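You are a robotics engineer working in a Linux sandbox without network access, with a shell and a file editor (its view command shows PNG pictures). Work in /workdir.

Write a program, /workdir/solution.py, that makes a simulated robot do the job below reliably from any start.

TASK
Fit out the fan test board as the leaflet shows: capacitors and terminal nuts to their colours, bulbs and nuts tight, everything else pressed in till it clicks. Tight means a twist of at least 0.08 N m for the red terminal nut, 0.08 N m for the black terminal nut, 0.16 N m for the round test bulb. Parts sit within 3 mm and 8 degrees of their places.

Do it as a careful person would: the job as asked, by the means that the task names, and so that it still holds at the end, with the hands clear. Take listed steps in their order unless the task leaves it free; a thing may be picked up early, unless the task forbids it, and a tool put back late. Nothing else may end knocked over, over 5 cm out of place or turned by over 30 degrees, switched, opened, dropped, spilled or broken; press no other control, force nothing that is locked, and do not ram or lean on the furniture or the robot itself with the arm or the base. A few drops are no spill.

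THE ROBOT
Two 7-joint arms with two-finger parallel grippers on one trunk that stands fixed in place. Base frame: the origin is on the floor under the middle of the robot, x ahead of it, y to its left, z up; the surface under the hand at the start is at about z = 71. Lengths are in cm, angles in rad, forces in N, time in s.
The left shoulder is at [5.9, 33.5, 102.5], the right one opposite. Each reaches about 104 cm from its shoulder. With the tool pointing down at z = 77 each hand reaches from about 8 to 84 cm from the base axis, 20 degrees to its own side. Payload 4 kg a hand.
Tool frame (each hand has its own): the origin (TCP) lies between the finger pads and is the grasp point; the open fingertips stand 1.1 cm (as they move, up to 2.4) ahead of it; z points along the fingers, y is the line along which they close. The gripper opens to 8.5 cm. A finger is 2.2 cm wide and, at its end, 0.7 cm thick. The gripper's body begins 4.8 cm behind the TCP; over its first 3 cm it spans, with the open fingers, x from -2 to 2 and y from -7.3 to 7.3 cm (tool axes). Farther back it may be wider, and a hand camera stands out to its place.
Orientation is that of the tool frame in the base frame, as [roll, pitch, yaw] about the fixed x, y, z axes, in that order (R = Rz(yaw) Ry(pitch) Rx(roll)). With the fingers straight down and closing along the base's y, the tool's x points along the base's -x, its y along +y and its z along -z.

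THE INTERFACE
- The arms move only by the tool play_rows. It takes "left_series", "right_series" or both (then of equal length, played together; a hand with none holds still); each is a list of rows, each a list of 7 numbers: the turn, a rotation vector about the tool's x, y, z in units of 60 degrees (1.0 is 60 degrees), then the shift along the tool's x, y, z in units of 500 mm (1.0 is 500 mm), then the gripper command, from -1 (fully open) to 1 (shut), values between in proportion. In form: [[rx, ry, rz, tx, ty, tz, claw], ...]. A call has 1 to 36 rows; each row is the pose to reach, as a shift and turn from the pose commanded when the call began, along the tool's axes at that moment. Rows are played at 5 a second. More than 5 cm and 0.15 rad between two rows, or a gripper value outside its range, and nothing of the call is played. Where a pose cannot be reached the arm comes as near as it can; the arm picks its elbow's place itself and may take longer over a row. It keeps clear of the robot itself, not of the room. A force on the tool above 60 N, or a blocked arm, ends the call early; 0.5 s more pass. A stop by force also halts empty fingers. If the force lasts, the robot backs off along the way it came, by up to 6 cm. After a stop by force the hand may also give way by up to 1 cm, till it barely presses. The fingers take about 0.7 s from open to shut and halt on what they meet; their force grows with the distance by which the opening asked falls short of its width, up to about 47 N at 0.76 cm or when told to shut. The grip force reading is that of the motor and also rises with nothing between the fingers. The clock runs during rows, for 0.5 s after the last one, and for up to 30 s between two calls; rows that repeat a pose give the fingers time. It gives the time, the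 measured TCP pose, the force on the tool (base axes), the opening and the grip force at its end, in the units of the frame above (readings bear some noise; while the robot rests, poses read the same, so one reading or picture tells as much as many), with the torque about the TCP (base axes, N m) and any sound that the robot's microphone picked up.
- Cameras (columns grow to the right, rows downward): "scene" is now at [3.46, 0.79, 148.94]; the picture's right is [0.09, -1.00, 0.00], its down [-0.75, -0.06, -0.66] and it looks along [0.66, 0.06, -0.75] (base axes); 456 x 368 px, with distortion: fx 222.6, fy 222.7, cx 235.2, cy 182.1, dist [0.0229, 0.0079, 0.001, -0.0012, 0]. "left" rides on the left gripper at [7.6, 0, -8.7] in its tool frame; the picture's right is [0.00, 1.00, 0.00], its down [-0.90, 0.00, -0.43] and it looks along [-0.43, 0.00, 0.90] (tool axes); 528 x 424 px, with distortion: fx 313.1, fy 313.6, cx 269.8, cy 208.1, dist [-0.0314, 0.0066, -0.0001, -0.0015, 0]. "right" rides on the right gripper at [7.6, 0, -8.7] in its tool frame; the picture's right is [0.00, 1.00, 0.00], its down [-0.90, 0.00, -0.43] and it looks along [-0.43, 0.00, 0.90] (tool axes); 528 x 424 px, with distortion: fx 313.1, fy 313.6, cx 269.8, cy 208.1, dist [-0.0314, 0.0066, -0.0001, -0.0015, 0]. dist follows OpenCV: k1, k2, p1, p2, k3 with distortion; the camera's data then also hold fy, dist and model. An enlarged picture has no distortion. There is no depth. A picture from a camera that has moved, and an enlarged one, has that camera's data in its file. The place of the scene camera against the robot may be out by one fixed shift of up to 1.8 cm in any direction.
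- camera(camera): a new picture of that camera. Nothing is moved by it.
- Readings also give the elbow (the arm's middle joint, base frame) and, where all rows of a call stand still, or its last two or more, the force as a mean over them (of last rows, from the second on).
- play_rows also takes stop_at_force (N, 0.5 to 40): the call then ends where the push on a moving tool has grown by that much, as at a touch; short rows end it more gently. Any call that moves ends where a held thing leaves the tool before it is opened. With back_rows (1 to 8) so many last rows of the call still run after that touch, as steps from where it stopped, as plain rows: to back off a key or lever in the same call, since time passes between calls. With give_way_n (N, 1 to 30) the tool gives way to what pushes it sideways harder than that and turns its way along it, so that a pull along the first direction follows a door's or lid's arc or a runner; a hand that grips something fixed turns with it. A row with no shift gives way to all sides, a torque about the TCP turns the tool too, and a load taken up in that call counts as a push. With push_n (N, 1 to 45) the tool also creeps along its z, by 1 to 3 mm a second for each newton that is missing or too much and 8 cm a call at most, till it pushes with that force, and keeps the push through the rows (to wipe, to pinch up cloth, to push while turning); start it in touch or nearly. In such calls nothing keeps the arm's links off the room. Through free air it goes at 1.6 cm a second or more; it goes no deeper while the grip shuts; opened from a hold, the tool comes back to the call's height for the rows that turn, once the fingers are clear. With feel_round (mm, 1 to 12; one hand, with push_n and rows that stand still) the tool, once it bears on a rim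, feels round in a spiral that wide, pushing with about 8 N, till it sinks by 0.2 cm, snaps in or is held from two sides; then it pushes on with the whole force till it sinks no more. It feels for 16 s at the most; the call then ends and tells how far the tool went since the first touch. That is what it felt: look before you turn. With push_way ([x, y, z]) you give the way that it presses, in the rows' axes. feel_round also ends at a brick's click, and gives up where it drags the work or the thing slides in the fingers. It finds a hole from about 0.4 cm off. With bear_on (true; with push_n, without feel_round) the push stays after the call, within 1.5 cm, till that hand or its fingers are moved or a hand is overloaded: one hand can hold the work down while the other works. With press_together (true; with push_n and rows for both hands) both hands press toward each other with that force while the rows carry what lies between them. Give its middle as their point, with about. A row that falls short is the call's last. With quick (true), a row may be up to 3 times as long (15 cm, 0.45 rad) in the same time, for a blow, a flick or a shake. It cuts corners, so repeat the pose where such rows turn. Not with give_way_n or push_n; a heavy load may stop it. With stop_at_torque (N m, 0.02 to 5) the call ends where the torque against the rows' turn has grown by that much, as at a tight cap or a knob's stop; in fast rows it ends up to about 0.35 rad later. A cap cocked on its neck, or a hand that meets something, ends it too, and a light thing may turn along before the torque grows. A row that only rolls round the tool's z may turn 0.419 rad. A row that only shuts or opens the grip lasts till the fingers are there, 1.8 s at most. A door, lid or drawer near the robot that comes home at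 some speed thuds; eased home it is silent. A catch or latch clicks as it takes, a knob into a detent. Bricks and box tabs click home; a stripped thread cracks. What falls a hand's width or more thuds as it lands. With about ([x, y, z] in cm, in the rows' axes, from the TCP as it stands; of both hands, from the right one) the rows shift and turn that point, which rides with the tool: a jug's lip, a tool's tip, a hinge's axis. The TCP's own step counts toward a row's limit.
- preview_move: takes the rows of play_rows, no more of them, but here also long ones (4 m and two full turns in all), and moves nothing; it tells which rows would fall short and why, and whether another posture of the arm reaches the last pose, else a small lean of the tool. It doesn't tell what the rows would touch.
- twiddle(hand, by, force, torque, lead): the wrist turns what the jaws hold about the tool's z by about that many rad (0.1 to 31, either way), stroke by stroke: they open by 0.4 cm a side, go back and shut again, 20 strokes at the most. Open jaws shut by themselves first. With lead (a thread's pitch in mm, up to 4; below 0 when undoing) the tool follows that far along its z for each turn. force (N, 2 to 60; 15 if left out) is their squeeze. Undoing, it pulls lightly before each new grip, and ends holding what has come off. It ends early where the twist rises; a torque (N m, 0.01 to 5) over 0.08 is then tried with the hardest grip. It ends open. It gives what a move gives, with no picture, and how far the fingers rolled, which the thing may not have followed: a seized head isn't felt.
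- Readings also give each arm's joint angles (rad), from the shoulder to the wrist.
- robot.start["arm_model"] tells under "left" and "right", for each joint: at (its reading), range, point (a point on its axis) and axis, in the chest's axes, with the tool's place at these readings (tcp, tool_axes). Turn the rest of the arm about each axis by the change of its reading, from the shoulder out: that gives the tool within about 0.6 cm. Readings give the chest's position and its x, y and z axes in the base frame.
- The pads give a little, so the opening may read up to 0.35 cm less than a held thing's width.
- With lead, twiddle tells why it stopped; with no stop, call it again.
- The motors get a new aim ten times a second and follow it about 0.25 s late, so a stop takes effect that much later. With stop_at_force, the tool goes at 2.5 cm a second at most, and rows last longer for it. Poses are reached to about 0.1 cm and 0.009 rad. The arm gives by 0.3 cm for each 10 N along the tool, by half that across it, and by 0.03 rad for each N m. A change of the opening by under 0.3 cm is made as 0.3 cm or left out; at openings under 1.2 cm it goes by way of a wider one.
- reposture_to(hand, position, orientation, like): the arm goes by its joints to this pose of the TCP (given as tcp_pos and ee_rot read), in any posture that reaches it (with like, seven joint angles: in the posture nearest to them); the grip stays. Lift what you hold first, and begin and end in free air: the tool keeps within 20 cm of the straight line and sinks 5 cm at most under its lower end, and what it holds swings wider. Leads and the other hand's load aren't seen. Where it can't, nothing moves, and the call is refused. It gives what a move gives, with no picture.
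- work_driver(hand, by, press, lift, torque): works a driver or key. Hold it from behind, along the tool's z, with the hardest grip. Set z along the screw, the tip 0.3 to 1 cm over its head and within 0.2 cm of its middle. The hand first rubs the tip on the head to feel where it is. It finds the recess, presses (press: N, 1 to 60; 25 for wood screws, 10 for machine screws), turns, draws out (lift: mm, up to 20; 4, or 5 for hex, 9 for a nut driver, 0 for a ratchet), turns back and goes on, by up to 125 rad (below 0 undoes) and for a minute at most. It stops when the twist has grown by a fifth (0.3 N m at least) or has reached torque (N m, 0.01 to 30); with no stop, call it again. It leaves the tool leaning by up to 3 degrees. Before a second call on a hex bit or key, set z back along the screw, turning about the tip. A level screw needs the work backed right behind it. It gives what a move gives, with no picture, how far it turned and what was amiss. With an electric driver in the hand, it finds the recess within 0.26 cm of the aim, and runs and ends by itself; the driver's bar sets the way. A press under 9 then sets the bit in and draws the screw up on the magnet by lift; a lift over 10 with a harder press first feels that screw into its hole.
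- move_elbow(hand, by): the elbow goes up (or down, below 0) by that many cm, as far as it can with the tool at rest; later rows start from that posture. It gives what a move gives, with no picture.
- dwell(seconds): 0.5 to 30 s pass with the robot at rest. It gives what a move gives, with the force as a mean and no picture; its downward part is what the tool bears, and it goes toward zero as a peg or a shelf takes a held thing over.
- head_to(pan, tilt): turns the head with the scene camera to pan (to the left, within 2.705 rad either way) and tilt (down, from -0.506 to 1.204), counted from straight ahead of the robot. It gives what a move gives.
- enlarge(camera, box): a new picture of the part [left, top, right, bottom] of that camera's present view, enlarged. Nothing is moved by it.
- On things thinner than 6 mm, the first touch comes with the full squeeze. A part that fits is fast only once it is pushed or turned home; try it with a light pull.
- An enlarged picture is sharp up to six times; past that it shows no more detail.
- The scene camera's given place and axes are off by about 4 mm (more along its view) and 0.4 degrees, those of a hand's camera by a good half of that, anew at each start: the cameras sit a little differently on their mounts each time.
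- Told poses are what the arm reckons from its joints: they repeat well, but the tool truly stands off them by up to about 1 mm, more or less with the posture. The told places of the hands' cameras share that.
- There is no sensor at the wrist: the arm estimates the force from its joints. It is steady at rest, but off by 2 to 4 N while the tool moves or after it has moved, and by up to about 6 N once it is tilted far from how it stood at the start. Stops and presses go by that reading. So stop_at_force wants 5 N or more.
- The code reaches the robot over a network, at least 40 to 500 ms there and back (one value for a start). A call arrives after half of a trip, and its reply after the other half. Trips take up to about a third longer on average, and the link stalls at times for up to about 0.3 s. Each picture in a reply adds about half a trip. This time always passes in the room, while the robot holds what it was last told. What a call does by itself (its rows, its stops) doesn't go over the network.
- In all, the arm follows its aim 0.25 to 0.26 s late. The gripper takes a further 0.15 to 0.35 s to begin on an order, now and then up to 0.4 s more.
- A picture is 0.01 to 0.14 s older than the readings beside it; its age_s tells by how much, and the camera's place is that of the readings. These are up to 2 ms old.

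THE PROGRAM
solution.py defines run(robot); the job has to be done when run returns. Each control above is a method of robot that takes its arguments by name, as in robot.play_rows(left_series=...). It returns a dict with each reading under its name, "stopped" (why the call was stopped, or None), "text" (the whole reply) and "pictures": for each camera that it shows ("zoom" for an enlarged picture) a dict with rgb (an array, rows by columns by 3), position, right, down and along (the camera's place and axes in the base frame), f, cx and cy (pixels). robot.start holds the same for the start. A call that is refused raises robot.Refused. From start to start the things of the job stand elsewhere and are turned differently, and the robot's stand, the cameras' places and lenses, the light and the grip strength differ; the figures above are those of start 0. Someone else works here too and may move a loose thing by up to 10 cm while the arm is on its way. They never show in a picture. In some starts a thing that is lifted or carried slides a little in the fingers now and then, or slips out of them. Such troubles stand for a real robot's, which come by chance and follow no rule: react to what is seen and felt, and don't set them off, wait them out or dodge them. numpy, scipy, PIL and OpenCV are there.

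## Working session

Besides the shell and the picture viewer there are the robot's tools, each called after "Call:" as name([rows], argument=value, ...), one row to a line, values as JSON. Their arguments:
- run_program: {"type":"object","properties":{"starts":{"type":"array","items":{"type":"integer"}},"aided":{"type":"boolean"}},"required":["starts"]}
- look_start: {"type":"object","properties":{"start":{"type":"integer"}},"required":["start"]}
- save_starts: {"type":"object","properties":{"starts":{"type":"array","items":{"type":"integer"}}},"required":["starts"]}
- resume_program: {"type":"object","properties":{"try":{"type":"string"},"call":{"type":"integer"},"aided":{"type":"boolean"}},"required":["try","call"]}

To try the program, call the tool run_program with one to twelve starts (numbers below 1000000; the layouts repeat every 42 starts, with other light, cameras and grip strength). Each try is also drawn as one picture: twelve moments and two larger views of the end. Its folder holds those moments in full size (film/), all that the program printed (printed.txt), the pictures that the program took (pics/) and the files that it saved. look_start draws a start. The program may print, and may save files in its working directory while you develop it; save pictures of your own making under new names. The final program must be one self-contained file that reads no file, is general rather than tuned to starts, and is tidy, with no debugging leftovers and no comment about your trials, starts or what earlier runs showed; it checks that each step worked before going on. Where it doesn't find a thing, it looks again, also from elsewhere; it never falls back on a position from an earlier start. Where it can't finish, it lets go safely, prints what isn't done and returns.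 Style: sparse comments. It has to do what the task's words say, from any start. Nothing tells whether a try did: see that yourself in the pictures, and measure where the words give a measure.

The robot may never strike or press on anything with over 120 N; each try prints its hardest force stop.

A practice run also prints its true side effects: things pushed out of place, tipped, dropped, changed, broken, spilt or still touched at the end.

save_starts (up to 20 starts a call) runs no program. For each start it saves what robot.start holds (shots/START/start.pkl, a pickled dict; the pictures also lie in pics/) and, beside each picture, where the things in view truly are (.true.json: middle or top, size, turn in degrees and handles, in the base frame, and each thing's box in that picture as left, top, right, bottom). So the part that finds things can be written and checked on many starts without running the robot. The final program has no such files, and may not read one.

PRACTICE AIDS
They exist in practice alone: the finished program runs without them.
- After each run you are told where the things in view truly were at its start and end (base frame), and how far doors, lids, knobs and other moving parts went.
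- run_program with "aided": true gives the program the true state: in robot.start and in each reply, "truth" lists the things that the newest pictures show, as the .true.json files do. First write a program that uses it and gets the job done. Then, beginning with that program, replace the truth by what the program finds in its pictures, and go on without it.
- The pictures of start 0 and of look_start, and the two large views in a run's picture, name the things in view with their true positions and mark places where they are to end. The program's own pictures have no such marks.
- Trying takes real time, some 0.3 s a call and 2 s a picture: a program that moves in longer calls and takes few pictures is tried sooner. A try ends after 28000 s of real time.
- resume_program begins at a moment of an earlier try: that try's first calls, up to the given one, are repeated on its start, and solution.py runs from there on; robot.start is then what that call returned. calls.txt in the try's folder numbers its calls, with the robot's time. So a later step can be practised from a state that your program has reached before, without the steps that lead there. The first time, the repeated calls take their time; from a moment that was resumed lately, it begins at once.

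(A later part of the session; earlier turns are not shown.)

```bash
cd /workdir; cat dev/d_arm.py dev/e_bench.py
```

```text
# ---------------------------------------------------------------- arms

class Setback(Exception):
    """A step did not work; the part is to be tried afresh."""


class Missing(Setback):
    """A part is nowhere to be seen."""


def zyz(R):
    return (np.arctan2(R[..., 1, 2], R[..., 0, 2]), np.arccos(R[..., 2, 2].clip(-1, 1)),
            np.arctan2(R[..., 2, 1], -R[..., 2, 0]))


class Linkage:
    """Closed-form kinematics of one arm, taken as ball, hinge and ball."""

    SWIVELS = np.radians([0, 12, 24, 36, 48, 60, 72])

    def __init__(self, model, chest):
        points, axes = np.array(model["point"]), np.array(model["axis"])
        self.shoulder = np.array([*points[0, :2], points[1, 2]]) + chest
        self.side = np.sign(self.shoulder[1])
        self.upper, self.fore = np.linalg.norm(points[3] - points[1]), np.linalg.norm(points[5] - points[3])
        self.hand = np.linalg.norm(model["tcp"] - points[5])
        self.limits = np.array(model["range"])[:, 1]
        R, self.signs = np.eye(3), []
        for k, (axis, q) in enumerate(zip(axes, model["at"])):
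            self.signs.append(np.sign((R.T @ axis)[1 if k % 2 else 2]))
            R = turn(unit(axis) * q) @ R
        self.signs = np.array(self.signs)
        self.mount = R.T @ np.array(model["tool_axes"]).T

    def forward(self, q):
        """The tool's pose, the elbow and the wrist."""
        R, frames = np.eye(3), []
        for k in range(7):
            R = R @ about(EY if k % 2 else EZ, q[..., k] * self.signs[k])
            frames.append(R)
        elbow = self.shoulder + frames[2][..., 2] * self.upper
        wrist = elbow + frames[4][..., 2] * self.fore
        return pose(R @ self.mount, wrist + R[..., 2] * self.hand), elbow, wrist

    def is_usual(self, q):
        """Whether the joints stand as solve would have them: the wrist not folded over, the shoulder not wound up."""
        return q[5] * self.signs[5] > -0.7 and q[1] * self.signs[1] > -0.3 and np.all(np.abs(q[[0, 2]]) < 2.9)

    def solve(self, T):
        """For each tool pose, the easiest joint angles and their strain; 1 or more is out of reach."""
        T = np.asarray(T).reshape(-1, 1, 4, 4)
        line = T[..., :3, 3] - T[..., :3, 2] * self.hand - self.shoulder
        length = np.linalg.norm(line, axis=-1, keepdims=True)
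        span, line = length.clip(20, self.upper + self.fore - 0.01), line / length
        up = unit(EZ - line * line[..., 2:])
        out = np.cos(self.SWIVELS)[:, None] * up + np.sin(self.SWIVELS)[:, None] * self.side * np.cross(up, line)
        cos = (self.upper ** 2 + span ** 2 - self.fore ** 2) / (2 * self.upper * span)
        u = line * cos + out * np.sqrt(1 - cos ** 2)
        f, n = unit(line * span - u * self.upper), np.cross(out, line)
        U, F = (np.stack([np.cross(n, a), n, a], -1) for a in (u, f))
        q = np.stack([*zyz(U), np.arccos((u * f).sum(-1).clip(-1, 1)),
                      *zyz(np.swapaxes(F, -1, -2) @ T[..., :3, :3] @ self.mount.T)], -1) * self.signs
        room = self.limits - np.abs(q)
        strain = np.max([(length[..., 0] - self.upper - self.fore + 5.5) / 4 + 0 * room[..., 0],
                         (0.45 - room[..., 5]) / 0.35, (0.6 - np.abs(q[..., 5])) / 0.35, (0.4 - room[..., 3]) / 0.3,
                         (0.65 - room[..., 6]) / 0.45, (0.65 - room[..., 4]) / 0.4, (0.5 - room[..., 1]) / 0.4,
                         (0.35 - np.abs(q[..., 1])) / 0.25], 0).clip(0)
        best = (strain + 0.5 * (self.SWIVELS - 0.1) ** 2).argmin(1)
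        rows = np.arange(len(q))
        return q[rows, best], strain[rows, best]


FINGERS_DOWN = np.diag([1.0, -1, -1])
ROW_SHIFT, ROW_TURN = 4.0, 0.13


def line_to(start, goal, step=ROW_SHIFT):
    length, turned = gap(start, goal)
    n = int(max(length / step, turned / ROW_TURN)) + 1
    return [between(start, goal, k / n) for k in range(1, n + 1)]


class Arm:
    """An arm with its gripper and its camera; part and grasp tell what it holds, and how."""

    def __init__(self, robot, side, readings):
        self.robot, self.side, self.readings = robot, side, readings
        self.link = Linkage(robot.start["arm_model"][side], np.array(robot.start["chest position"]))
        self.lens = robot.start["pictures"][side]
        self.mount, self.balance = inv(self.T) @ told_pose(self.lens), np.ones(3)
        self.rest = pose(FINGERS_DOWN, (36, 48 * self.link.side, 102))
        self.opening, self.clicked = 8.5, False
        self.part = self.grasp = self.planned = None

    def reading(self, name):
        return np.array(self.readings[f"{self.side}_{name}"])

    @property
    def T(self):
        return pose(Rotation.from_euler("xyz", self.reading("ee_rot")).as_matrix(), self.reading("tcp_pos"))

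    @property
    def width(self):
        return float(self.reading("gripper_width"))

    @property
    def load(self):
        """The pose of the held part."""
        return self.T @ inv(self.grasp.G)

    @property
    def pinches(self):
        return self.width > max(0.5, self.opening + 0.15, self.grasp.width - 1.3)

    @property
    def blind(self):
        return hand_shape(round(self.width, 1)), self.T

    def call(self, control, **arguments):
        try:
            reply = getattr(self.robot, control)(**arguments)
        except self.robot.Refused as refusal:
            note('REFUSED', control, refusal)  #D
            raise Setback(f"{control} was refused: {refusal}") from None
        self.readings.update(reply)
        called(self, control, arguments, reply)  #D
        self.clicked |= any(sound in str(reply.get("heard")) for sound in ("snap", "click"))
        if self.part and (not self.pinches or "left the tool" in str(reply["stopped"])):
            raise Setback(f"the {self.part.kind.name} slipped")
        return reply

    def play(self, poses, **options):
        """Takes the tool through the poses; gives why it did not get to the end, or None."""
        for k in range(0, len(poses), 36):
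            steps = inv(self.T) @ np.array(poses[k:k + 36])
            rows = np.c_[rotvec(steps[:, :3, :3]) / (60 * DEG), steps[:, :3, 3] / 50,
                         np.full(len(steps), 1 - min(self.opening, 8.5) / 4.25)]
            reply = self.call("play_rows", **{self.side + "_series": rows.tolist()}, **options)
            if reply["stopped"] or any("out of reach" in key for key in reply):
                return reply["stopped"] or "out of reach"
        return None

    def move(self, goal, step=ROW_SHIFT, **options):
        return self.play(line_to(self.T, goal, step), **options)

    def creep(self, goal, step=0.5, force=8):
        """Goes straight to the goal or till it touches something; tells whether it got there."""
        return not self.move(goal, step, stop_at_force=force) or gap(self.T, goal)[0] < 0.25

    def grip(self, opening):
        self.opening = opening
        self.play([self.T])

    def push(self, force, poses, **options):
        """Goes through the poses while pressing straight down."""
        return self.play(poses, push_n=force, push_way=(-self.T[2, :3]).tolist(), **options)

    def ease(self):
        self.push(3, [self.T] * 7)

    def cloud(self):
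        clouds = [hand_cloud(round(2 * w) / 2, 0.0) for w in (self.width, self.width if self.part else self.opening)]
        if self.part:
            clouds.append(apply(inv(self.grasp.G), self.part.shape.points))
        return np.float32(np.vstack(clouds))

    def path(self, goal, relief):
        """Poses along which the joints turn evenly, raised so as to pass over everything."""
        start, share = self.T, np.linspace(0, 1, 61)
        joints = self.reading("joint angles")
        swept = self.link.forward(joints + share[:, None] * (self.link.solve(goal)[0][0] - joints))[0]
        first, last = inv(swept[0]) @ start, inv(swept[-1]) @ goal
        P = np.array([T @ between(first, last, t) for T, t in zip(swept, share)])
        run = np.cumsum([0] + [np.dot(gap(A, B), (1, 12)) for A, B in zip(P, P[1:])])
        least = P[:, 2, 3] + relief.lift(P, self.cloud())
        P[:, 2, 3] = np.maximum(P[:, 2, 3], ((least - 1e3 * (least < P[:, 2, 3] + 1e-3))
                                             - 0.7 * (np.abs(run - run[:, None]) - 1).clip(0)).max(1))
        rows = np.cumsum([0] + [max(np.divide(gap(A, B), (ROW_SHIFT, ROW_TURN))) + 1e-6 for A, B in zip(P, P[1:])])
        marks = np.interp(np.linspace(0, rows[-1], int(rows[-1]) + 2), rows, np.arange(len(P)) * (1 - 1e-9))
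        poses = [between(P[int(m)], P[int(m) + 1], m % 1) for m in marks]
        if gap(start, P[0])[0] > 0.3:
            poses = line_to(start, P[0], 3) + poses
        return poses + line_to(P[-1], goal, 2)

    def travel(self, goal, relief):
        """Goes to the goal through free air; tells whether it got there."""
        for attempt in range(3):
            if attempt == 2 or not self.link.is_usual(self.reading("joint angles")):
                self.unwind(goal, relief)
            why = self.play(self.path(goal, relief))
            if why and why != "out of reach":
                raise Setback(f"the {self.side} arm was stopped on its way: {why}")
            if np.all(np.less(gap(self.T, goal), (0.6, 0.04))):
                return True
        return False

    def unwind(self, goal, relief):
        """Changes, well above the bench, to the posture that suits the goal."""
        def aloft(T):
            return moved(T, EZ * relief.lift(T, self.cloud(), 9))

        self.move(aloft(self.T))
        self.move(aloft(moved(self.T, (self.rest - self.T)[:3, 3] * 0.5)))
        goal = aloft(goal)
        with contextlib.suppress(self.robot.Refused):
            self.readings.update(self.robot.reposture_to(
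                hand=self.side, position=goal[:3, 3].tolist(), like=self.link.solve(goal)[0][0].tolist(),
                orientation=Rotation.from_matrix(goal[:3, :3]).as_euler("xyz").tolist()))
        note('UNWIND', self.side, gap(self.T, goal), self.reading('joint angles'), self.link.solve(goal))  #D

    def rise(self, relief):
        """Goes straight up till the hand and its load are above whatever is near."""
        lift = relief.lift(self.T, self.cloud(), 0.5)
        if lift > 0.2:
            self.move(moved(self.T, EZ * lift), 1.5)

    def park(self, relief):
        if gap(self.T, self.rest)[0] > 3:
            self.travel(self.rest, relief)

    def viewpoint(self, eye, target, relief, roll=0):
        """A tool pose with the camera at or near eye and the target well clear of the fingers in its picture."""
        eyes = eye + np.outer(np.arange(0, 25, 4), unit((self.link.shoulder - eye) * (1, 1, 0)))
        R = np.array([swing(EZ, target - e) for e in eyes])[:, None] @ yaws(10) @ swing([0, -0.25, 1], EZ)
        tools = (pose(R, eyes[:, None]) @ inv(self.mount)).reshape(-1, 4, 4)
        strain, turned = self.link.solve(tools)[1], np.arccos((tools[:, :3, 0] @ about(EZ, roll * DEG)[:, 0]).clip(-1, 1))
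        cost = 2 * strain + 10 * (strain > 0.85) + turned + 0.5 * np.repeat(np.arange(len(eyes)), 36)
        handy = np.argsort(cost)[:40]
        lift = relief.lift(tools[handy], self.cloud())
        k = (cost[handy] + 0.5 * lift).argmin()
        return moved(tools[handy[k]], EZ * lift[k])

    def view(self, centre=None, radius=0.0, blinds=()):
        """A picture from the hand: all of it, or an enlarged one of what lies within radius of centre."""
        if centre is None:
            picture = self.call("camera", camera=self.side)["pictures"][self.side]
        else:
            x, y, depth = apply(inv(self.T @ self.mount), centre)
            scale, size = self.lens["f"] / max(depth, 1), np.array(self.lens["rgb"].shape[1::-1])
            half = size * np.clip(radius * scale / size[1], 1 / 12, 1 / 2)
            middle = np.clip((x * scale + self.lens["cx"], y * scale + self.lens["cy"]), half, size - half)
            box = [int(v) for v in (*(middle - half), *(middle + half))]
            picture = self.call("enlarge", camera=self.side, box=box)["pictures"]["zoom"]
        return View(picture, self.T @ self.mount, self.balance, [self.blind, *blinds])


# ---------------------------------------------------------------- what stands where

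class Part:
    """One of the twenty parts. T is its pose while it lies loose, bay its pose on the board once it is fitted."""

    def __init__(self, kind):
        self.kind, self.shape = kind, kind.shape
        self.T = self.bay = self.last_seen = None
        self.held, self.astray, self.setbacks, self.bad_holds = False, False, 0, []

    @property
    def centre(self):
        return apply(self.T, self.shape.middle)

    def lose(self):
        self.last_seen, self.T, self.bay = self.centre, None, None
        self.held, self.astray, self.setbacks = False, True, self.setbacks + 1


def leaflet_shape():
    """The room that the leaflet and its stand take up behind the board."""
    s = Shape()
    s._hull(np.array([(x, y, z) for y in (-25.1, 17.5) for x, z in ((20, -4.5), (20, -3.9), (34.7, 22.8), (42, -4.5))]))
    return s.finish()


LEAFLET = leaflet_shape()


def overlap(kind, T, things):
    """The share of the part's core that lies inside other things."""
    P = apply(T, kind.core)
    inside = np.zeros(len(P), bool)
    for shape, U in things:
        if np.linalg.norm(apply(U, shape.middle) - P[0]) < shape.reach + 2 * kind.shape.reach:
            inside |= shape.distance(apply(inv(U), P)) < -0.1
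    return inside.mean()


class Bench:
    """The board, the two mats and the parts, as last seen."""

    def __init__(self, names):
        self.parts = [Part(KINDS[name]) for name in names]
        self.board = self.origin = None
        self.mats = {}

    @property
    def table(self):
        return self.board[2, 3] - BOARD_HEIGHT

    def loose(self):
        return [p for p in self.parts if p.T is not None and p.bay is None and not p.held]

    def things(self, *skip):
        return [(BOARD, self.board), (LEAFLET, self.origin), *[(MATS[side], T) for side, T in self.mats.items()],
                *[(p.shape, self.board @ p.bay) for p in self.parts if p.bay is not None and p not in skip],
                *[(p.shape, p.T) for p in self.loose() if p not in skip]]

    def grounds(self, centre, radius, on_board):
        """Free points of the table, the mats and perhaps the plate around a spot, grouped by how a part leans there."""
        P = grid([*centre[:2], self.table], radius, 0.25)
        x, y, _ = apply(inv(self.origin), P).T
        P = P[(x > -23) & (y > -50) & ((x < 20) | (np.abs(y + 3.8) > 21))]
        over = (np.abs(apply(inv(self.board), P)[:, :2]) < (11.3, 16.3)).all(1)
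        P[over, 2] = self.board[2, 3]
        P = P if on_board else P[~over]
        for shape, T in self.things():
            if shape.reach < 5:
                near = np.nonzero(np.linalg.norm(P - apply(T, shape.middle), axis=1) < shape.reach)[0]
                P = np.delete(P, near[shape.distance(apply(inv(T), P[near] + 1.1 * EZ)) < 0], 0)
        slopes = []
        for T in self.mats.values():
            beyond = apply(inv(T), P)[:, [0, 1, 0, 1]] * (1, 1, -1, -1) - np.tile(MAT_SIZE, 2) / 2
            for k, out in enumerate((EX, EY, -EX, -EY)):
                edge = (beyond.argmax(1) == k) & (np.abs(beyond[:, k] - 0.5) < 1.2) & (P[:, 2] < T[2, 3])
                slopes.append((about(T[:3, :3] @ np.cross(EZ, out), 18 * DEG),
                               P[edge] + np.outer(MAT_HEIGHT - 0.33 * beyond[edge, k], EZ)))
            P[:, 2] = np.maximum(P[:, 2], T[2, 3] * (beyond.max(1) < 0.2))
        return [(UPRIGHT, P), *slopes]

    def places(self, kind, grounds, fallen):
        places = [(rest, *ground) for rest in (kind.rests if fallen else kind.usual) for ground in grounds]
        mat = self.mats.get("right" if kind.name == "lens" else "left")
        if kind.in_holder and mat is not None:
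            spots = [grid(apply(mat, np.array([*at, kind.in_holder + kind.shape.low[2]])), 1.25 * (kind.name == "link"), 0.25)
                     for at in HOLDERS[kind.name]]
            places.append((UPRIGHT, UPRIGHT, np.vstack(spots)))
        return places

    def settle(self, kind, T, views, others, rough=True):
        """Fits a guess to the pictures that show it; gives its score and its pose."""
        top = apply(T, kind.shape.middle)[None] + 0.5 * EZ
        views = [v for v in views if v.clear(top, [(BOARD, self.board)] * int(top[0, 2] < self.board[2, 3]))[0]]
        if len(views) < 2:
            return None, T
        if rough:
            T = fit(kind.shape, T, views, (0.45, 0.35, 0.25), belief((1, 1, 0.1), (0.025, 0.025, 0.3)), others, 3)
        T = fit(kind.shape, T, views, (0.3, 0.2, 0.15, 0.1), belief((1, 1, 0.4), (0.15, 0.15, 0.3)), others, 2)
        return judge(kind.shape, T, views, others, kind.colour), T

    def sort_out(self, views, centre, radius, wanted, fallen):
        """Checks the parts that the pictures should show, then seeks the missing ones of the wanted kinds."""
        for part in self.loose():
            score, T = self.settle(part.kind, part.T, views, self.things(part), False)
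            if score is not None:
                part.last_seen, part.T = part.centre, T if score > SURE else None
        missing = [p for p in self.parts if p.T is None and p.bay is None and not p.held and p.kind.name in wanted]
        if not missing:
            return
        cues, known, found = [Cues(v, 1.0) for v in views], self.things(), []
        grounds = self.grounds(centre, radius, fallen)
        for kind in dict.fromkeys(p.kind for p in missing):
            count = sum(p.kind is kind for p in missing)
            tries = guesses(kind, self.places(kind, grounds, fallen), cues, 8 + 5 * count + 6 * fallen)
            found += [(*self.settle(kind, T, views, known), kind) for T in tries]
        found = [f for f in found if f[0]]
        while missing and found:
            found.sort(key=lambda f: f[0])
            score, T, kind = found.pop()
            if score < DOUBTFUL:
                break
            part = next((p for p in missing if p.kind is kind), None)
            if part and overlap(kind, T, self.things()) < (0.25 if kind.name == "bulb" else 0.1):
                part.T = T
                missing.remove(part)
                part.score = score  #D
        self.left_over = found  #D
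        for part in self.loose():
            part.T = self.settle(part.kind, part.T, views, self.things(part), False)[1]


SURE, DOUBTFUL = 0.3, 0.22
CLOSE_UP = (0.2, 0.14, 0.1, 0.07, 0.05)


def merit(kind, T, view, others):
    """Ranks poses of a part in one close picture: by how well they fit and by how much they explain."""
    score, amount = evidence(kind.shape, T, [view], others, kind.colour, 0.5)
    return score * amount ** 0.5


def right_way_round(kind, T, view, others):
    """The pose, turned end over end if the picture plainly shows the part that way."""
    length = {"capacitor": 4.6, "rocker": 2.6}.get(kind.family, 0)
    facing = max(unit(view.eye - apply(T, z * EZ)) @ T[:3, 2] * out for z, out in ((0, -1), (length, 1)))
    if not length or kind.round and facing < 0.3:
        return T
    flipped = T @ pose(about(EY, np.pi), length * EZ)
    flipped = fit(kind.shape, flipped, [view], (0.5, 0.35) + CLOSE_UP, belief(0.2, 0.02), others, play=0.005)
    return flipped if merit(kind, flipped, view, others) > 1.3 * merit(kind, T, view, others) + 0.3 else T


def fit_held(kind, believed, tool, width, view, others, margin):
    """The pose of a held part: as believed, unless one that has slid in the fingers fits better by the margin."""
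    shape, axes, across = kind.shape, tool[:3, :3], 0.15 if kind.name == "bulb" else 0.015
    tight = belief((0.1, 0.06, 0.15), (across, max(across, 0.025), across), axes)
    loose = belief((0.4, 0.06, 0.4), (across, 0.25, across), axes)
    stayed = fit(shape, believed, [view], CLOSE_UP, tight, others, play=0.005)
    if kind.round:
        stayed = right_way_round(kind, stayed, view, others)

    def rank(T):
        return merit(kind, T, view, others) / (1 + 0.2 * kind.differ(T, stayed)[1])

    pivot = tool @ shift(z=fingertip(width) - 0.6)
    tries = [pivot @ pose(about(EY, a * DEG), (x, 0, z)) @ inv(pivot) @ stayed
             for a in (0, -15, 15, -32, 32, -55, 55) for x, z in ((0, 0), (0, 0.6), (0.6, 0), (-0.6, 0), (0, -0.6))]
    tries = sorted((fit(shape, T, [view], (0.45, 0.3, 0.2), loose, others, 2, 0.005) for T in tries), key=rank)
    slid = max((fit(shape, T, [view], CLOSE_UP, loose, others, play=0.005) for T in tries[-5:]), key=rank)
    RATIO[:] = [rank(slid) / (rank(stayed) + 1e-9)]  #D
    return slid if rank(slid) > margin * rank(stayed) else stayed


RATIO = []  #D
```

```bash
cd /workdir; cat dev/f_plan.py
```

```text
# ---------------------------------------------------------------- grasps and routes

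@functools.lru_cache(None)
def hand_cloud(width, slack):
    """Points on the hand when its fingers stand slack off a part of this width; the coarsest come first."""
    corners, rest = [], []
    boxes = hand_boxes(width + 2 * slack)
    for k, (size, centre, R) in enumerate(boxes + hand_boxes(width)[0:12:6]):
        finger, pad = k < 12 or k >= len(boxes), k % 6 < 2 and k < 12 or k >= len(boxes)
        half = size / 2 + (0 if pad else 0.15 if finger else 0.5)
        counts = np.ceil(2 * half / (0.45 if pad else 1.1 if finger else 2.6)).astype(int) + 1
        steps = np.array(list(itertools.product(*[np.linspace(-1, 1, n) for n in counts])))
        outer = (np.abs(steps) == 1).sum(1)
        P = centre + steps * half @ R.T
        shown = (P[:, 2] > -21) & (P[:, 2] > -0.5 if k >= len(boxes) else True)
        corners.append(P[shown & (outer == 3)])
        rest.append(P[shown & (outer < 3) & (outer >= (2 if finger else 1))])
    return np.float32(np.vstack(corners + rest))


def hand_distance(width, P):
    """How far the points, given in the tool frame, keep from the hand."""
    P = np.float32(P)
    P[..., 1] = np.abs(P[..., 1])
    return np.min([(np.abs((P - np.float32(c)) @ np.float32(R)) - np.float32(size / 2)).max(-1).min(-1)
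                   for size, c, R in hand_boxes(width)[6:]], 0)


class Relief:
    """A height map of the bench, also grown sideways by some margins."""

    CELL, SIZE = 0.1, np.array([800, 1300])
    MARGINS = ((0.1, 0.12, np.inf), (0.3, 0.2, 1.2), (0.55, 0.25, 0.35))

    def __init__(self, bench, *skip):
        self.corner = bench.origin[:2, 3] - (32, 62)
        self.top = np.full(self.SIZE, bench.table, np.float32)
        for shape, T in bench.things(*skip):
            for planes, corners in zip(shape.hulls, shape.corners):
                V, n = (apply(T, corners)[:, :2] - self.corner) / self.CELL, planes[:, :3] @ T[:3, :3].T
                low, high = (np.int32(v).clip(0, self.SIZE - 1) for v in (V.min(0), V.max(0) + 2))
                x, y = (self.corner[k] + self.CELL * np.arange(low[k], high[k]) - T[k, 3] for k in (0, 1))
                roof, floor = np.full((2, len(x), len(y)), 999.0) * [[[1]], [[-1]]]
                for (a, b, c), d in zip(n, planes[:, 3]):
                    z = T[2, 3] - (a * x[:, None] + b * y + d) / (c if abs(c) > 1e-4 else 1e-4)
                    np.minimum(roof, z, roof) if c > -1e-4 else np.maximum(floor, z, floor)
                cells = self.top[low[0]:high[0], low[1]:high[1]]
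                np.maximum(cells, np.where(roof >= floor, roof, 0), cells, casting="unsafe")
        self.layers = [cv2.dilate(self.top, cv2.getStructuringElement(cv2.MORPH_ELLIPSE, (2 * round(r / self.CELL) + 1,) * 2))
                       for r, _, _ in self.MARGINS]
        self.wide = cv2.dilate(self.top, np.ones((31, 31), np.uint8))

    def cells(self, P):
        i, j = (np.int32((P[..., k] - np.float32(self.corner[k])) / self.CELL + 0.5).clip(0, self.SIZE[k] - 1) for k in (0, 1))
        return i * int(self.SIZE[1]) + j

    def crowding(self, T, cloud):
        """The cost of how near the cloud comes to things at each pose; infinite if it touches."""
        cost = np.zeros(len(T))
        for k in range(0, len(T), 400):
            P = apply(np.float32(T[k:k + 400]), cloud)
            cells = self.cells(P)
            for layer, (_, above, price) in reversed(list(zip(self.layers, self.MARGINS))):
                cost[k:k + 400][(P[..., 2] < layer.take(cells) + above).any(1)] = price
        return cost

    def lift(self, T, cloud, room=1.5):
        """How far each pose has to rise to pass over everything with room to spare."""
        P = apply(np.float32(T), cloud)
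        return (self.wide.take(self.cells(P)) + room - P[..., 2]).max(-1).clip(0)


class Grasps:
    """Tool poses in a part's frame, with the width between the pads and how poor each hold is."""

    def __init__(self, G, width, flaw):
        self.G, self.width, self.flaw = (np.array(a, float) for a in (G, width, flaw))

    def __getitem__(self, k):
        return Grasps(self.G[k], self.width[k], self.flaw[k])

    def __len__(self):
        return len(self.G)


# Per pair of faces: closing axis, width, height of their middle, half extents, least share under the pads, flaw.
JAWS = {"rocker": [(EX, 4.0, 1.3, (0, 1.05, 1.25), 0, 0), (EY, 2.2, 1.3, (1.95, 0, 1.25), 0, 0),
                   (EZ, 3.1, 1.55, (1.0, 0.8, 0), 0.6, 2.5)],
        "regulator": [(EX, 4.0, 1.3, (0, 2.15, 1.25), 0, 0), (EY, 4.4, 1.3, (1.95, 0, 1.25), 0, 0)],
        "knob": [(EY, 2.54, 0.85, (0, 0, 0.75), 0.5, 0), (EZ, 1.8, 0.9, (0.8, 0.8, 0), 0.5, 1)],
        "lens": [(EY, 1.7, 1.5, (0, 0, 0.5), 0.6, 0), (EY, 1.2, 0.5, (0, 0, 0.4), 0.6, 0.3),
                 (EZ, 2.6, 1.3, (0.3, 0.3, 0), 0.8, 2.5)],
        "capacitor": [(EY, 2.4, 2.2, (0, 0, 2.2), 0.2, 0), (EZ, 4.6, 2.3, (0.8, 0.8, 0), 0.6, 1)],
        "fuse": [(EX, 4.6, 0.7, (0, 0.7, 0.4), 0.6, 0), (EY, 2.0, 0.7, (2.0, 0, 0.4), 0.3, 0),
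                 (EY, 1.2, 1.75, (1.4, 0, 0.35), 0.45, 0.6), (EZ, 3.5, 0.65, (1.1, 0.3, 0), 0.8, 3.5)],
        "link": [(EX, 3.2, 1.1, (0, 0.45, 0.85), 0.45, 0), (EY, 1.4, 1.1, (1.35, 0, 0.85), 0.25, 0),
                 (EZ, 3.5, 0.45, (1.0, 0.3, 0), 0.9, 3.5)],
        "nut": [(EY, 2.44, 0.8, (0, 0, 0.8), 0.45, 0), (EZ, 1.6, 0.8, (0.8, 0.8, 0), 0.5, 1)],
        "bulb": [(EY, 4.5, 5.35, (0.7, 0, 0.7), 1, 0), (EY, 2.6, 1.4, (0, 0, 0.9), 0.6, 0)]}


@functools.lru_cache(None)
def grasps_of(family):
    shape, found = next(k.shape for k in KINDS.values() if k.family == family), []
    for axis, width, height, half, least, flaw in JAWS[family]:
        patch = np.unique(np.array(list(itertools.product(np.linspace(-1, 1, 13), repeat=3))) * half, axis=0)
        tip, own = fingertip(width), []
        fingers = np.array(list(itertools.product(np.linspace(-1.2, 1.2, 9), (width / 2, -width / 2),
                                                  tip + 0.1 - np.arange(0, 4, 0.3))))
        fingers = np.vstack([fingers, hand_cloud(width, 0.0)[:120]])
        for a in np.arange(0, 360, 15) * DEG:
            R = frame(about(axis, a) @ (EX if axis is EZ else -EZ), axis)
            u, _, v = (patch @ R).T
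            for depth, aside in itertools.product((0.35, 0.6, 0.85, 1.1, 1.4, 1.8, 2.3), np.arange(-3, 4) * 0.45):
                within = np.abs(u - aside) < 1.06
                front = v[within].min(initial=9) + depth
                under = within & (v < front)
                if under.mean() >= max(least, 0.01) and front < v.max() + 0.9:
                    G = pose(R, height * EZ + R @ (aside, 0, front - tip))
                    if shape.distance(apply(G, fingers)).min() > -0.04:
                        off = 0.3 * abs(u[under].mean() - aside) + 0.1 * abs(aside) + 0.15 / (front - v[under].mean())
                        own.append((G, np.hypot(u[under].std(), v[under].std()), off + 1.2 * (depth < 0.5)))
        firmest = min(0.7, max(o[1] for o in own))
        found += [(G, width, flaw + off + 2 * max(0, 1 - firm / firmest) ** 2) for G, firm, off in own]
    return Grasps(*zip(*found))


def single(grasp):
    return Grasps([grasp.G], [grasp.width], [grasp.flaw])


class Step:
    """A move with a part: what to do, by which arm, with which grasp, where; and the cost of its whole route."""

    def __init__(self, cost=np.inf, action=None, arm=None, grasp=None, T=None, slack=0.5):
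        self.cost, self.arm, self.grasp, self.T, self.slack = cost, arm, grasp, T, slack
        self.action = action if np.isfinite(cost) else None

    def __lt__(self, other):
        return self.cost < other.cost


GAZE = np.array([-0.43, 0, 0.903])
HANDOVER, SET_DOWN = 2.2, 2.6


def straight_up(T):
    """The way out from between a tool's fingers that is nearest to upward."""
    y = T[..., :3, 1]
    return unit(EZ - y * y[..., 2:])


def hold_costs(arm, relief, poses, grasps, lean=50, care=1.0, slacks=(0.5, 0.3, 0.17)):
    """The cost of each grasp on the part at each pose, and the slack that the fingers may have there."""
    T = poses[:, None] @ grasps.G
    tilt, slant = np.arccos(-T[..., 2, 2].clip(-1, 1)) / DEG, np.arccos(-(T[..., 2, :3] @ GAZE).clip(-1, 1)) / DEG
    cost = grasps.flaw + care * (0.6 * (tilt / 40) ** 2 + 0.5 * ((slant - 40).clip(0) / 25) ** 2) + 4 * T[..., 2, 1] ** 2
    cost[(tilt > lean) | (np.abs(T[..., 2, 1]) > 0.55)] = np.inf
    slack, use = np.zeros(cost.shape), np.isfinite(cost)
    if use.any():
        strain = arm.link.solve(T[use])[1]
        cost[use] += np.where(strain < 0.85, 1.3 * strain ** 2, np.inf)
    for width in np.unique(grasps.width):
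        use = np.isfinite(cost) & (grasps.width == width)
        U, crowd, room = T[use], np.full(use.sum(), np.inf), np.zeros(use.sum())
        for k, s in enumerate(slacks):
            cloud, todo = hand_cloud(width, s), np.nonzero(crowd > 0.7 * k * k)[0]
            todo = todo[np.isfinite(relief.crowding(U[todo], cloud[:160]))]
            price = relief.crowding(U[todo], cloud) + 0.7 * k * k
            aslant = np.abs(U[todo, 2, 1]) > 0.1
            above = U[todo[aslant]]
            above[:, :3, 3] += 1.2 * straight_up(above)
            price[aslant] += relief.crowding(above, cloud)
            better = price < crowd[todo]
            crowd[todo[better]], room[todo[better]] = price[better], s
        cost[use] += crowd
        slack[use] = room
    return cost, slack


def relay(kind, givers, giving, takers, taking):
    """The cheapest way to pass the part between two hands: the cost, the giver's index and the taker's grasp."""
    twins = kind.twins[::6] if kind.round else kind.twins
    i, j = (np.argsort(c)[:n][np.isfinite(np.sort(c)[:n])] for c, n in ((giving, 90), (taking, 90)))
    i, j, k = (a.ravel() for a in np.meshgrid(i, j, np.arange(len(twins))))
    offset = inv(givers.G[i]) @ twins[k] @ takers.G[j]
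    apart = np.arccos(offset[:, 2, 2].clip(-1, 1)) / DEG
    bound = giving[i] + taking[j] + HANDOVER + ((apart - 115) / 70) ** 2
    order = np.array([n for n in np.argsort(bound) if apart[n] > 74], int)
    best = np.inf, None, None
    for batch in np.split(order, np.arange(250, len(order), 250)):
        if not len(batch) or bound[batch[0]] > best[0] - 0.1:
            break
        for a, b in set(zip(givers.width[i[batch]], takers.width[j[batch]])):
            n, cloud = batch[(givers.width[i[batch]] == a) & (takers.width[j[batch]] == b)], hand_cloud(b, 0.45)
            n = n[hand_distance(a, apply(offset[n], cloud[:160])) > 0.2][:40]
            if len(n):
                room = np.minimum(hand_distance(a, apply(offset[n], cloud)),
                                  hand_distance(a + 0.8, apply(offset[n], hand_cloud(b, 0.0))) + 0.1)
                cost = np.where(room > 0.2, bound[n] + 3 * (0.6 - room).clip(0), np.inf)
                m = n[cost.argmin()]
                if cost.min() < best[0]:
                    best = cost.min(), i[m], Grasps(twins[k[m]] @ takers.G[j[m]], b, takers.flaw[j[m]])
    return best


class Planner:
    """Finds the cheapest route for a part: straight in, through the other hand, or by way of a free spot."""

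    def __init__(self, arms, bench, part, job, *without):
        self.arms, self.bench, self.part, self.kind, self.job = arms, bench, part, part.kind, job
        self.relief, self.grasps, self.ends = Relief(bench, part, *without), grasps_of(part.kind.family), {}
        self.here = next((arm.T for arm in arms if arm.part is part), part.T)[:3, 3]
        for bad in part.bad_holds:
            alike = (self.grasps.width == bad.width) & (np.abs(self.grasps.G[:, 2, 2] - bad.G[2, 2]) < 0.25)
            self.grasps = Grasps(self.grasps.G, self.grasps.width, self.grasps.flaw + 0.7 * alike)

    def other(self, arm):
        return self.arms[self.arms[0] is arm]

    def seating(self, arm, grasps):
        """The cost of fitting the part with each grasp, and the best of the poses that come to the same."""
        poses, family = self.bench.board @ self.job.seat @ self.kind.twins, self.kind.family
        cost = hold_costs(arm, self.relief, poses, grasps, 9 if family == "nut" else 47, 2.0, (0.35,))[0]
        pinch = grasps.G[:, :3, 3] + grasps.G[:, :3, 2] * (fingertip(grasps.width) - 0.7)[:, None]
        cost += grasps.flaw + 0.8 * np.linalg.norm(pinch[:, :2], axis=1)
        if family in ("nut", "bulb"):
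            ahead = np.mean([np.roll(cost, k, 0).clip(None, 12) for k in range(7)], 0)
            cost = np.where(np.isfinite(np.roll(cost, 3, 0)), (cost + ahead) / 2, np.inf)
        return cost.min(0), poses[cost.argmin(0)]

    def clearing(self):
        """A level spot on the table or a mat, near the part and with room around it."""
        relief, top = self.relief, self.relief.top
        spots = apply(self.bench.origin, np.array([(x, y, 0) for x in np.arange(-18, 9) for y in np.arange(-44, 45)]))
        steps = cv2.morphologyEx(top, cv2.MORPH_GRADIENT, np.ones((3, 3), np.uint8))
        level, room = (cv2.distanceTransform(np.uint8(free), cv2.DIST_L2, 5).take(relief.cells(spots)) * relief.CELL
                       for free in (steps < 0.2, top < self.bench.table + 1.2))
        cost = (5 * (self.kind.shape.reach + 0.5 - level).clip(0) - room.clip(0, 6.5) + 20 * (room == 0)
                + 0.06 * np.linalg.norm(spots - self.here, axis=1) + 0.2 * (np.abs(spots[:, 0] - 53) - 10).clip(0))
        spots[:, 2] = top.take(relief.cells(spots))
        return spots[cost.argmin()]

    def resting(self, rest, spot):
        """The part in this rest on the spot, in twelve turns."""
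        R, shape = yaws(30) @ rest, self.kind.shape
        return pose(R, spot + EZ * ((shape.middle - shape.points) @ rest[2]).max() - R @ shape.middle)

    def seat_costs(self):
        return {arm: self.seating(arm, self.grasps)[0] for arm in self.arms}

    def stands(self):
        """Where the part may be stood upright, and the cost of going on from there."""
        plate = apply(self.bench.board, np.array([-6.8, -2.5, 0]))
        is_free = np.ptp(self.relief.top.take(self.relief.cells(grid(plate, self.kind.shape.reach + 0.7, 0.15)))) < 0.1
        poses = self.resting(UPRIGHT, plate if is_free else self.clearing)
        poses = poses[:12 * (self.kind.family in ("rocker", "regulator", "knob", "capacitor", "nut"))]
        onward = np.full(len(poses), np.inf)
        for arm in self.arms:
            good = np.argsort(self.seat_costs[arm])[:40]
            cost = hold_costs(arm, self.relief, poses, self.grasps[good], slacks=(0.5,))[0] + self.seat_costs[arm][good]
            onward = np.minimum(onward, cost.min(1))
        return poses, SET_DOWN + (np.minimum(onward, np.roll(onward, 6)) if not self.kind.round else
                                  np.full(len(poses), onward.min(initial=np.inf)))

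    def standing(self, arm, grasps):
        poses, onward = self.stands
        if not len(poses):
            return np.full(len(grasps), np.inf), np.zeros((len(grasps), 4, 4))
        cost = hold_costs(arm, self.relief, poses, grasps, 47, 1.5, (0.5,))[0] + onward[:, None]
        return cost.min(0), poses[cost.argmin(0)]

    def ending(self, arm):
        """For each grasp, the cost of going on without another handover."""
        if arm not in self.ends:
            cost = self.seat_costs[arm].copy()
            if cost.min() > SET_DOWN + self.seat_costs[self.other(arm)].min() - 1:
                firm = np.nonzero(self.grasps.flaw < 0.8)[0]
                cost[firm] = np.minimum(cost[firm], self.standing(arm, self.grasps[firm])[0])
            self.ends[arm] = cost
        return self.ends[arm]

    def onward(self, arm, grasps, costs):
        """Of these grasps at these costs, the one with the cheapest route: its index and the step that follows."""
        other = self.other(arm)
        cost, poses = self.seating(arm, grasps)
        k = (cost + costs).argmin()
        best = Step(cost[k] + costs[k], "insert", arm, grasps[k], poses[k]), k
        if best[0].cost > costs.min() + SET_DOWN + 0.5:
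            cost, poses = self.standing(arm, grasps)
            k = (cost + costs).argmin()
            best = min(best, (Step(cost[k] + costs[k], "set down", arm, grasps[k], poses[k]), k))
        if best[0].cost > costs.min() + HANDOVER + 0.5:
            cost, k, taken = relay(self.kind, grasps, costs, self.grasps, self.ending(other))
            best = min(best, (Step(cost, "hand over", other, taken), k))
        if best[0].cost > costs.min() + 2 * HANDOVER + self.ending(arm).min() + 1.5:
            level = np.round(self.grasps.G[:, 2, 2], 2)
            middle = [np.where((level == z) & (self.grasps.width == w), self.grasps.flaw, np.inf).argmin()
                      for z in (1, 0.87, 0.5, 0) for w in np.unique(self.grasps.width)]
            for m in set(middle):
                between_hands = self.grasps[[m]]
                cost, k, taken = relay(self.kind, grasps, costs, between_hands, between_hands.flaw)
                if cost + HANDOVER < best[0].cost:
                    cost = relay(self.kind, between_hands, np.array([cost]), self.grasps, self.ending(arm))[0]
                    best = min(best, (Step(cost, "hand over", other, taken), k))
        return best

    def picks(self, arm, T):
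        """The ways for an arm to take the part where it lies."""
        if self.kind.round and abs(T[2, 2]) < 0.995:
            T = pose(frame(T[:3, 2], np.cross(EZ, T[:3, 2])), T[:3, 3])
        poses = T @ self.kind.twins
        cost, slack = hold_costs(arm, self.relief, poses, self.grasps)
        twin = cost.argmin(0)
        cost, slack = cost.min(0), slack[twin, np.arange(len(twin))]
        use = np.argsort(cost)[:min(150, np.isfinite(cost).sum())]
        return self.grasps[use], cost[use], poses[twin[use]], slack[use]

    def from_rest(self, T):
        best = Step()
        for arm in self.arms:
            grasps, costs, poses, slack = self.picks(arm, T)
            if len(costs) and costs.min() < best.cost:
                step, k = self.onward(arm, grasps, costs)
                if step < best:
                    best = Step(step.cost, "pick", arm, grasps[k], poses[k], slack[k])
        return best

    def from_hand(self, arm):
        """The next step with the held part; a grasp that is nearly as planned goes on as planned."""
        step = self.onward(arm, single(arm.grasp), np.zeros(1))[0]
        if np.all(np.less(gap(arm.grasp.G, arm.planned.G), (0.35, 0.12))):
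            planned = self.onward(arm, single(arm.planned), np.full(1, 1.5))[0] if step.cost > HANDOVER else step
            step = min(step, planned)
        return step

    def aside(self, arm, grasp):
        """How to put the part down out of the way, in whichever rest is easiest."""
        poses = []
        for rest in self.kind.rests:
            spun = rest @ yaws(5 if self.kind.round else 180)
            poses.append(self.resting(spun[(spun[:, 2] @ grasp.G[:3, 2]).argmin()], self.clearing))
        if self.kind.name == "bulb":
            holders = [self.bench.mats["left"] @ shift(*at, self.kind.in_holder) for at in HOLDERS["bulb"]]
            poses += [T @ self.kind.twins for T in holders
                      if self.relief.top.take(self.relief.cells(T[:3, 3])) < T[2, 3] + 3]
        poses = np.vstack(poses)
        cost = hold_costs(arm, self.relief, poses, single(grasp), 60, slacks=(0.5,))[0][:, 0]
        return Step(cost.min(), "set down", arm, grasp, poses[cost.argmin()])

    def to_clearing(self):
        """How to take the part only to put it down elsewhere."""
        best = Step()
        for arm in self.arms:
            grasps, costs, poses, slack = self.picks(arm, self.part.T)
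            for k in range(min(5, len(costs))):
                cost = costs[k] + self.aside(arm, grasps[k]).cost
                best = min(best, Step(cost, "shift", arm, grasps[k], poses[k], slack[k]))
        return best

    def nudge(self):
        """A push with shut fingers that slides the part free: the arm, where the tool starts, and its way."""
        T, shape, crowded = self.part.T, self.kind.shape, Relief(self.bench)
        skin, tip = apply(T, shape.skin[:, :3]), Grasps([shift(z=-fingertip(0))], [0], [0])
        best = np.inf, None, None, None

        def caught(way):
            return (skin[:, 2] < self.relief.top.take(self.relief.cells(skin + way)) - 0.25).sum()

        for heading, arm in itertools.product(yaws(22.5), self.arms):
            lean = unit(np.cross(self.part.centre - arm.link.shoulder, EZ))
            R = (about(lean, np.array([0, 20, 35]) * DEG)[:, None] @ heading @ yaws(90) @ FINGERS_DOWN).reshape(-1, 3, 3)
            places = np.array(list(itertools.product(-np.arange(1, 5, 0.25), (0, -0.6, 0.6), (-0.45, 0.1))))
            starts = pose(R, (self.part.centre + places @ heading.T)[:, None]).reshape(-1, 4, 4)
            cost = hold_costs(arm, crowded, starts, tip, slacks=(0.0,))[0][:, 0]
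            cost += np.repeat(np.abs(places) @ (1, 1, 0) + places[:, 2], len(R))
            start = starts[cost.argmin()] @ tip.G[0]
            for far in (1.0, 2.0, 3.2):
                ways = np.outer(np.arange(0.2, far + 0.3, 0.2), heading[:, 0])
                if (cost.min() > best[0] or not np.isfinite(cost.min()) or max(map(caught, ways)) > caught(0) + 1
                        or np.isinf(self.relief.crowding(start + pose(None, ways) - np.eye(4), hand_cloud(0, 0.0))).any()):
                    break
                after = min(self.picks(a, moved(T, far * heading[:, 0]))[1].min(initial=8) for a in self.arms)
                best = min(best, (cost.min() + after + 0.3 * far, arm, start, ways[-1]), key=lambda plan: plan[0])
        return best[1:]

    def meeting(self, giver, held, taker, taken):
        """Where to hold the part so that the other hand can take it."""
        zs = held.G[:3, 2], taken.G[:3, 2]
        own = frame(zs[0] - zs[1], zs[0] + zs[1] + 1e-3 * held.G[:3, 0])
        lines = [about(EZ, a * DEG) @ about(EX, b * DEG) @ EY * -giver.link.side for a in (-30, 0, 30) for b in (-20, 0, 20)]
        R = (np.array([frame(line, -EZ) for line in lines])[:, None] @ yaws(20)).reshape(-1, 3, 3) @ own.T
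        R = R[np.maximum(R[:, 2] @ zs[0], R[:, 2] @ zs[1]) < 0.15]
        spots = apply(self.bench.origin, np.array([(x, y, 4) for x in (-9, -2) for y in (-23, -11, 0, 11, 23)]))
        T = pose(R, spots[:, None] - R @ self.kind.shape.middle).reshape(-1, 4, 4)
        hands = (giver, held, (0, 7)), (taker, taken, (0, 13))

        def strain(T):
            worst = np.array([arm.link.solve(T @ g.G @ shift(z=-back))[1] for arm, g, backs in hands for back in backs])
            return np.where(worst.max(0) < 0.85, (worst ** 2).sum(0), np.inf)

        T = T[np.argsort(strain(T))[:200]]
        T[:, 2, 3] += np.max([self.relief.lift(T @ g.G @ shift(z=-back), hand_cloud(float(g.width), 0.5))
                              for _, g, backs in hands for back in backs], 0)
        centre = apply(T, self.kind.shape.middle[None])[:, 0]
        below = self.relief.top.take(self.relief.cells(centre))
        cost = strain(T) + 0.06 * (centre[:, 2] - below) + 0.4 * (below > self.bench.table + 3)
        return T[cost.argmin()] if np.isfinite(cost.min()) else None


def centred(width, z, tilts):
    """Tool poses that pinch a part's axis at height z from above, leaning by each of the tilts."""
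    R = about(EY, np.array(tilts) * DEG) @ FINGERS_DOWN
    return Grasps(pose(R, z * EZ - R[:, :, 2] * (fingertip(width) - 0.9)), np.full(len(R), width), np.zeros(len(R)))


def strokes(arm, relief, T, grasps, slack):
    """The handiest stroke that screws in a part standing at T: its cost, the grasp, and the part's first and last turn."""
    poses = T @ pose(about(EZ, -np.arange(24) * 15 * DEG))
    cost, best = hold_costs(arm, relief, poses, grasps, 47, 1.0, (slack,))[0], (np.inf, None, 0, 0)
    for k in range(len(grasps)):
        wrist = arm.link.solve(poses @ grasps.G[k])[0][:, 6]
        for first in range(24):
            run = (first + np.arange(21)) % 24
            fine = np.isfinite(cost[run, k]) & (np.abs(np.diff(wrist[run], prepend=wrist[first])) < 1)
            for n in range(3, np.argmin([*fine, False]) + 1):
                price = cost[run[:n], k].max() + 14 / n
                if price < best[0]:
                    best = price, grasps[k], -first * 15 * DEG, -(first + n - 1) * 15 * DEG
    return best


class Job:
    """A place on the board and its kind of part. The heights are those of the part's foot: when it is home,
    when it meets the rim, and how far below that it has surely entered."""

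    def __init__(self, name, x, y, home, rim, entry, pitch=0.0):
        self.kind, self.seat, self.pitch = KINDS[name], shift(x, y, home), pitch
        self.depth, self.entry = rim - home, entry
        self.part, self.done = None, False

    def __str__(self):
        return f"{self.kind.name} at ({self.seat[0, 3]:.1f}, {self.seat[1, 3]:.1f}) on the board"


def jobs():
    """The steps of the leaflet, in order."""
    return [*[Job("rocker", 0, y, -1.1, 0, 0.3) for y in BAYS],
            Job("regulator", 0, 11.2, -1.1, 0, 0.3),
            Job("knob", 0, 11.2, 1.6, 2.7, 0.5),
            Job("lens", 0, 5, -1.0, 0, 0.45),
            *[Job(c + " capacitor", ROW, y, 0.1, 1.4, 0.5) for c, y in zip(RING_COLOURS, BAYS)],
            *[Job("fuse", -ROW, y, 1.4, 2.5, 0.3) for y in FUSE_BAYS],
            *[Job("link", -ROW, y, 0.2, 1.3, 0.5) for y in BAYS[:2]],
            *[Job(c + " nut", -ROW, y, 0.55, 1.8, 0.3, 0.12) for c, y in TERMINALS.items()],
            *[Job("bulb", ROW, y, 0.8, 2.95, 0.7, 0.36) for y in SOCKETS]]
```

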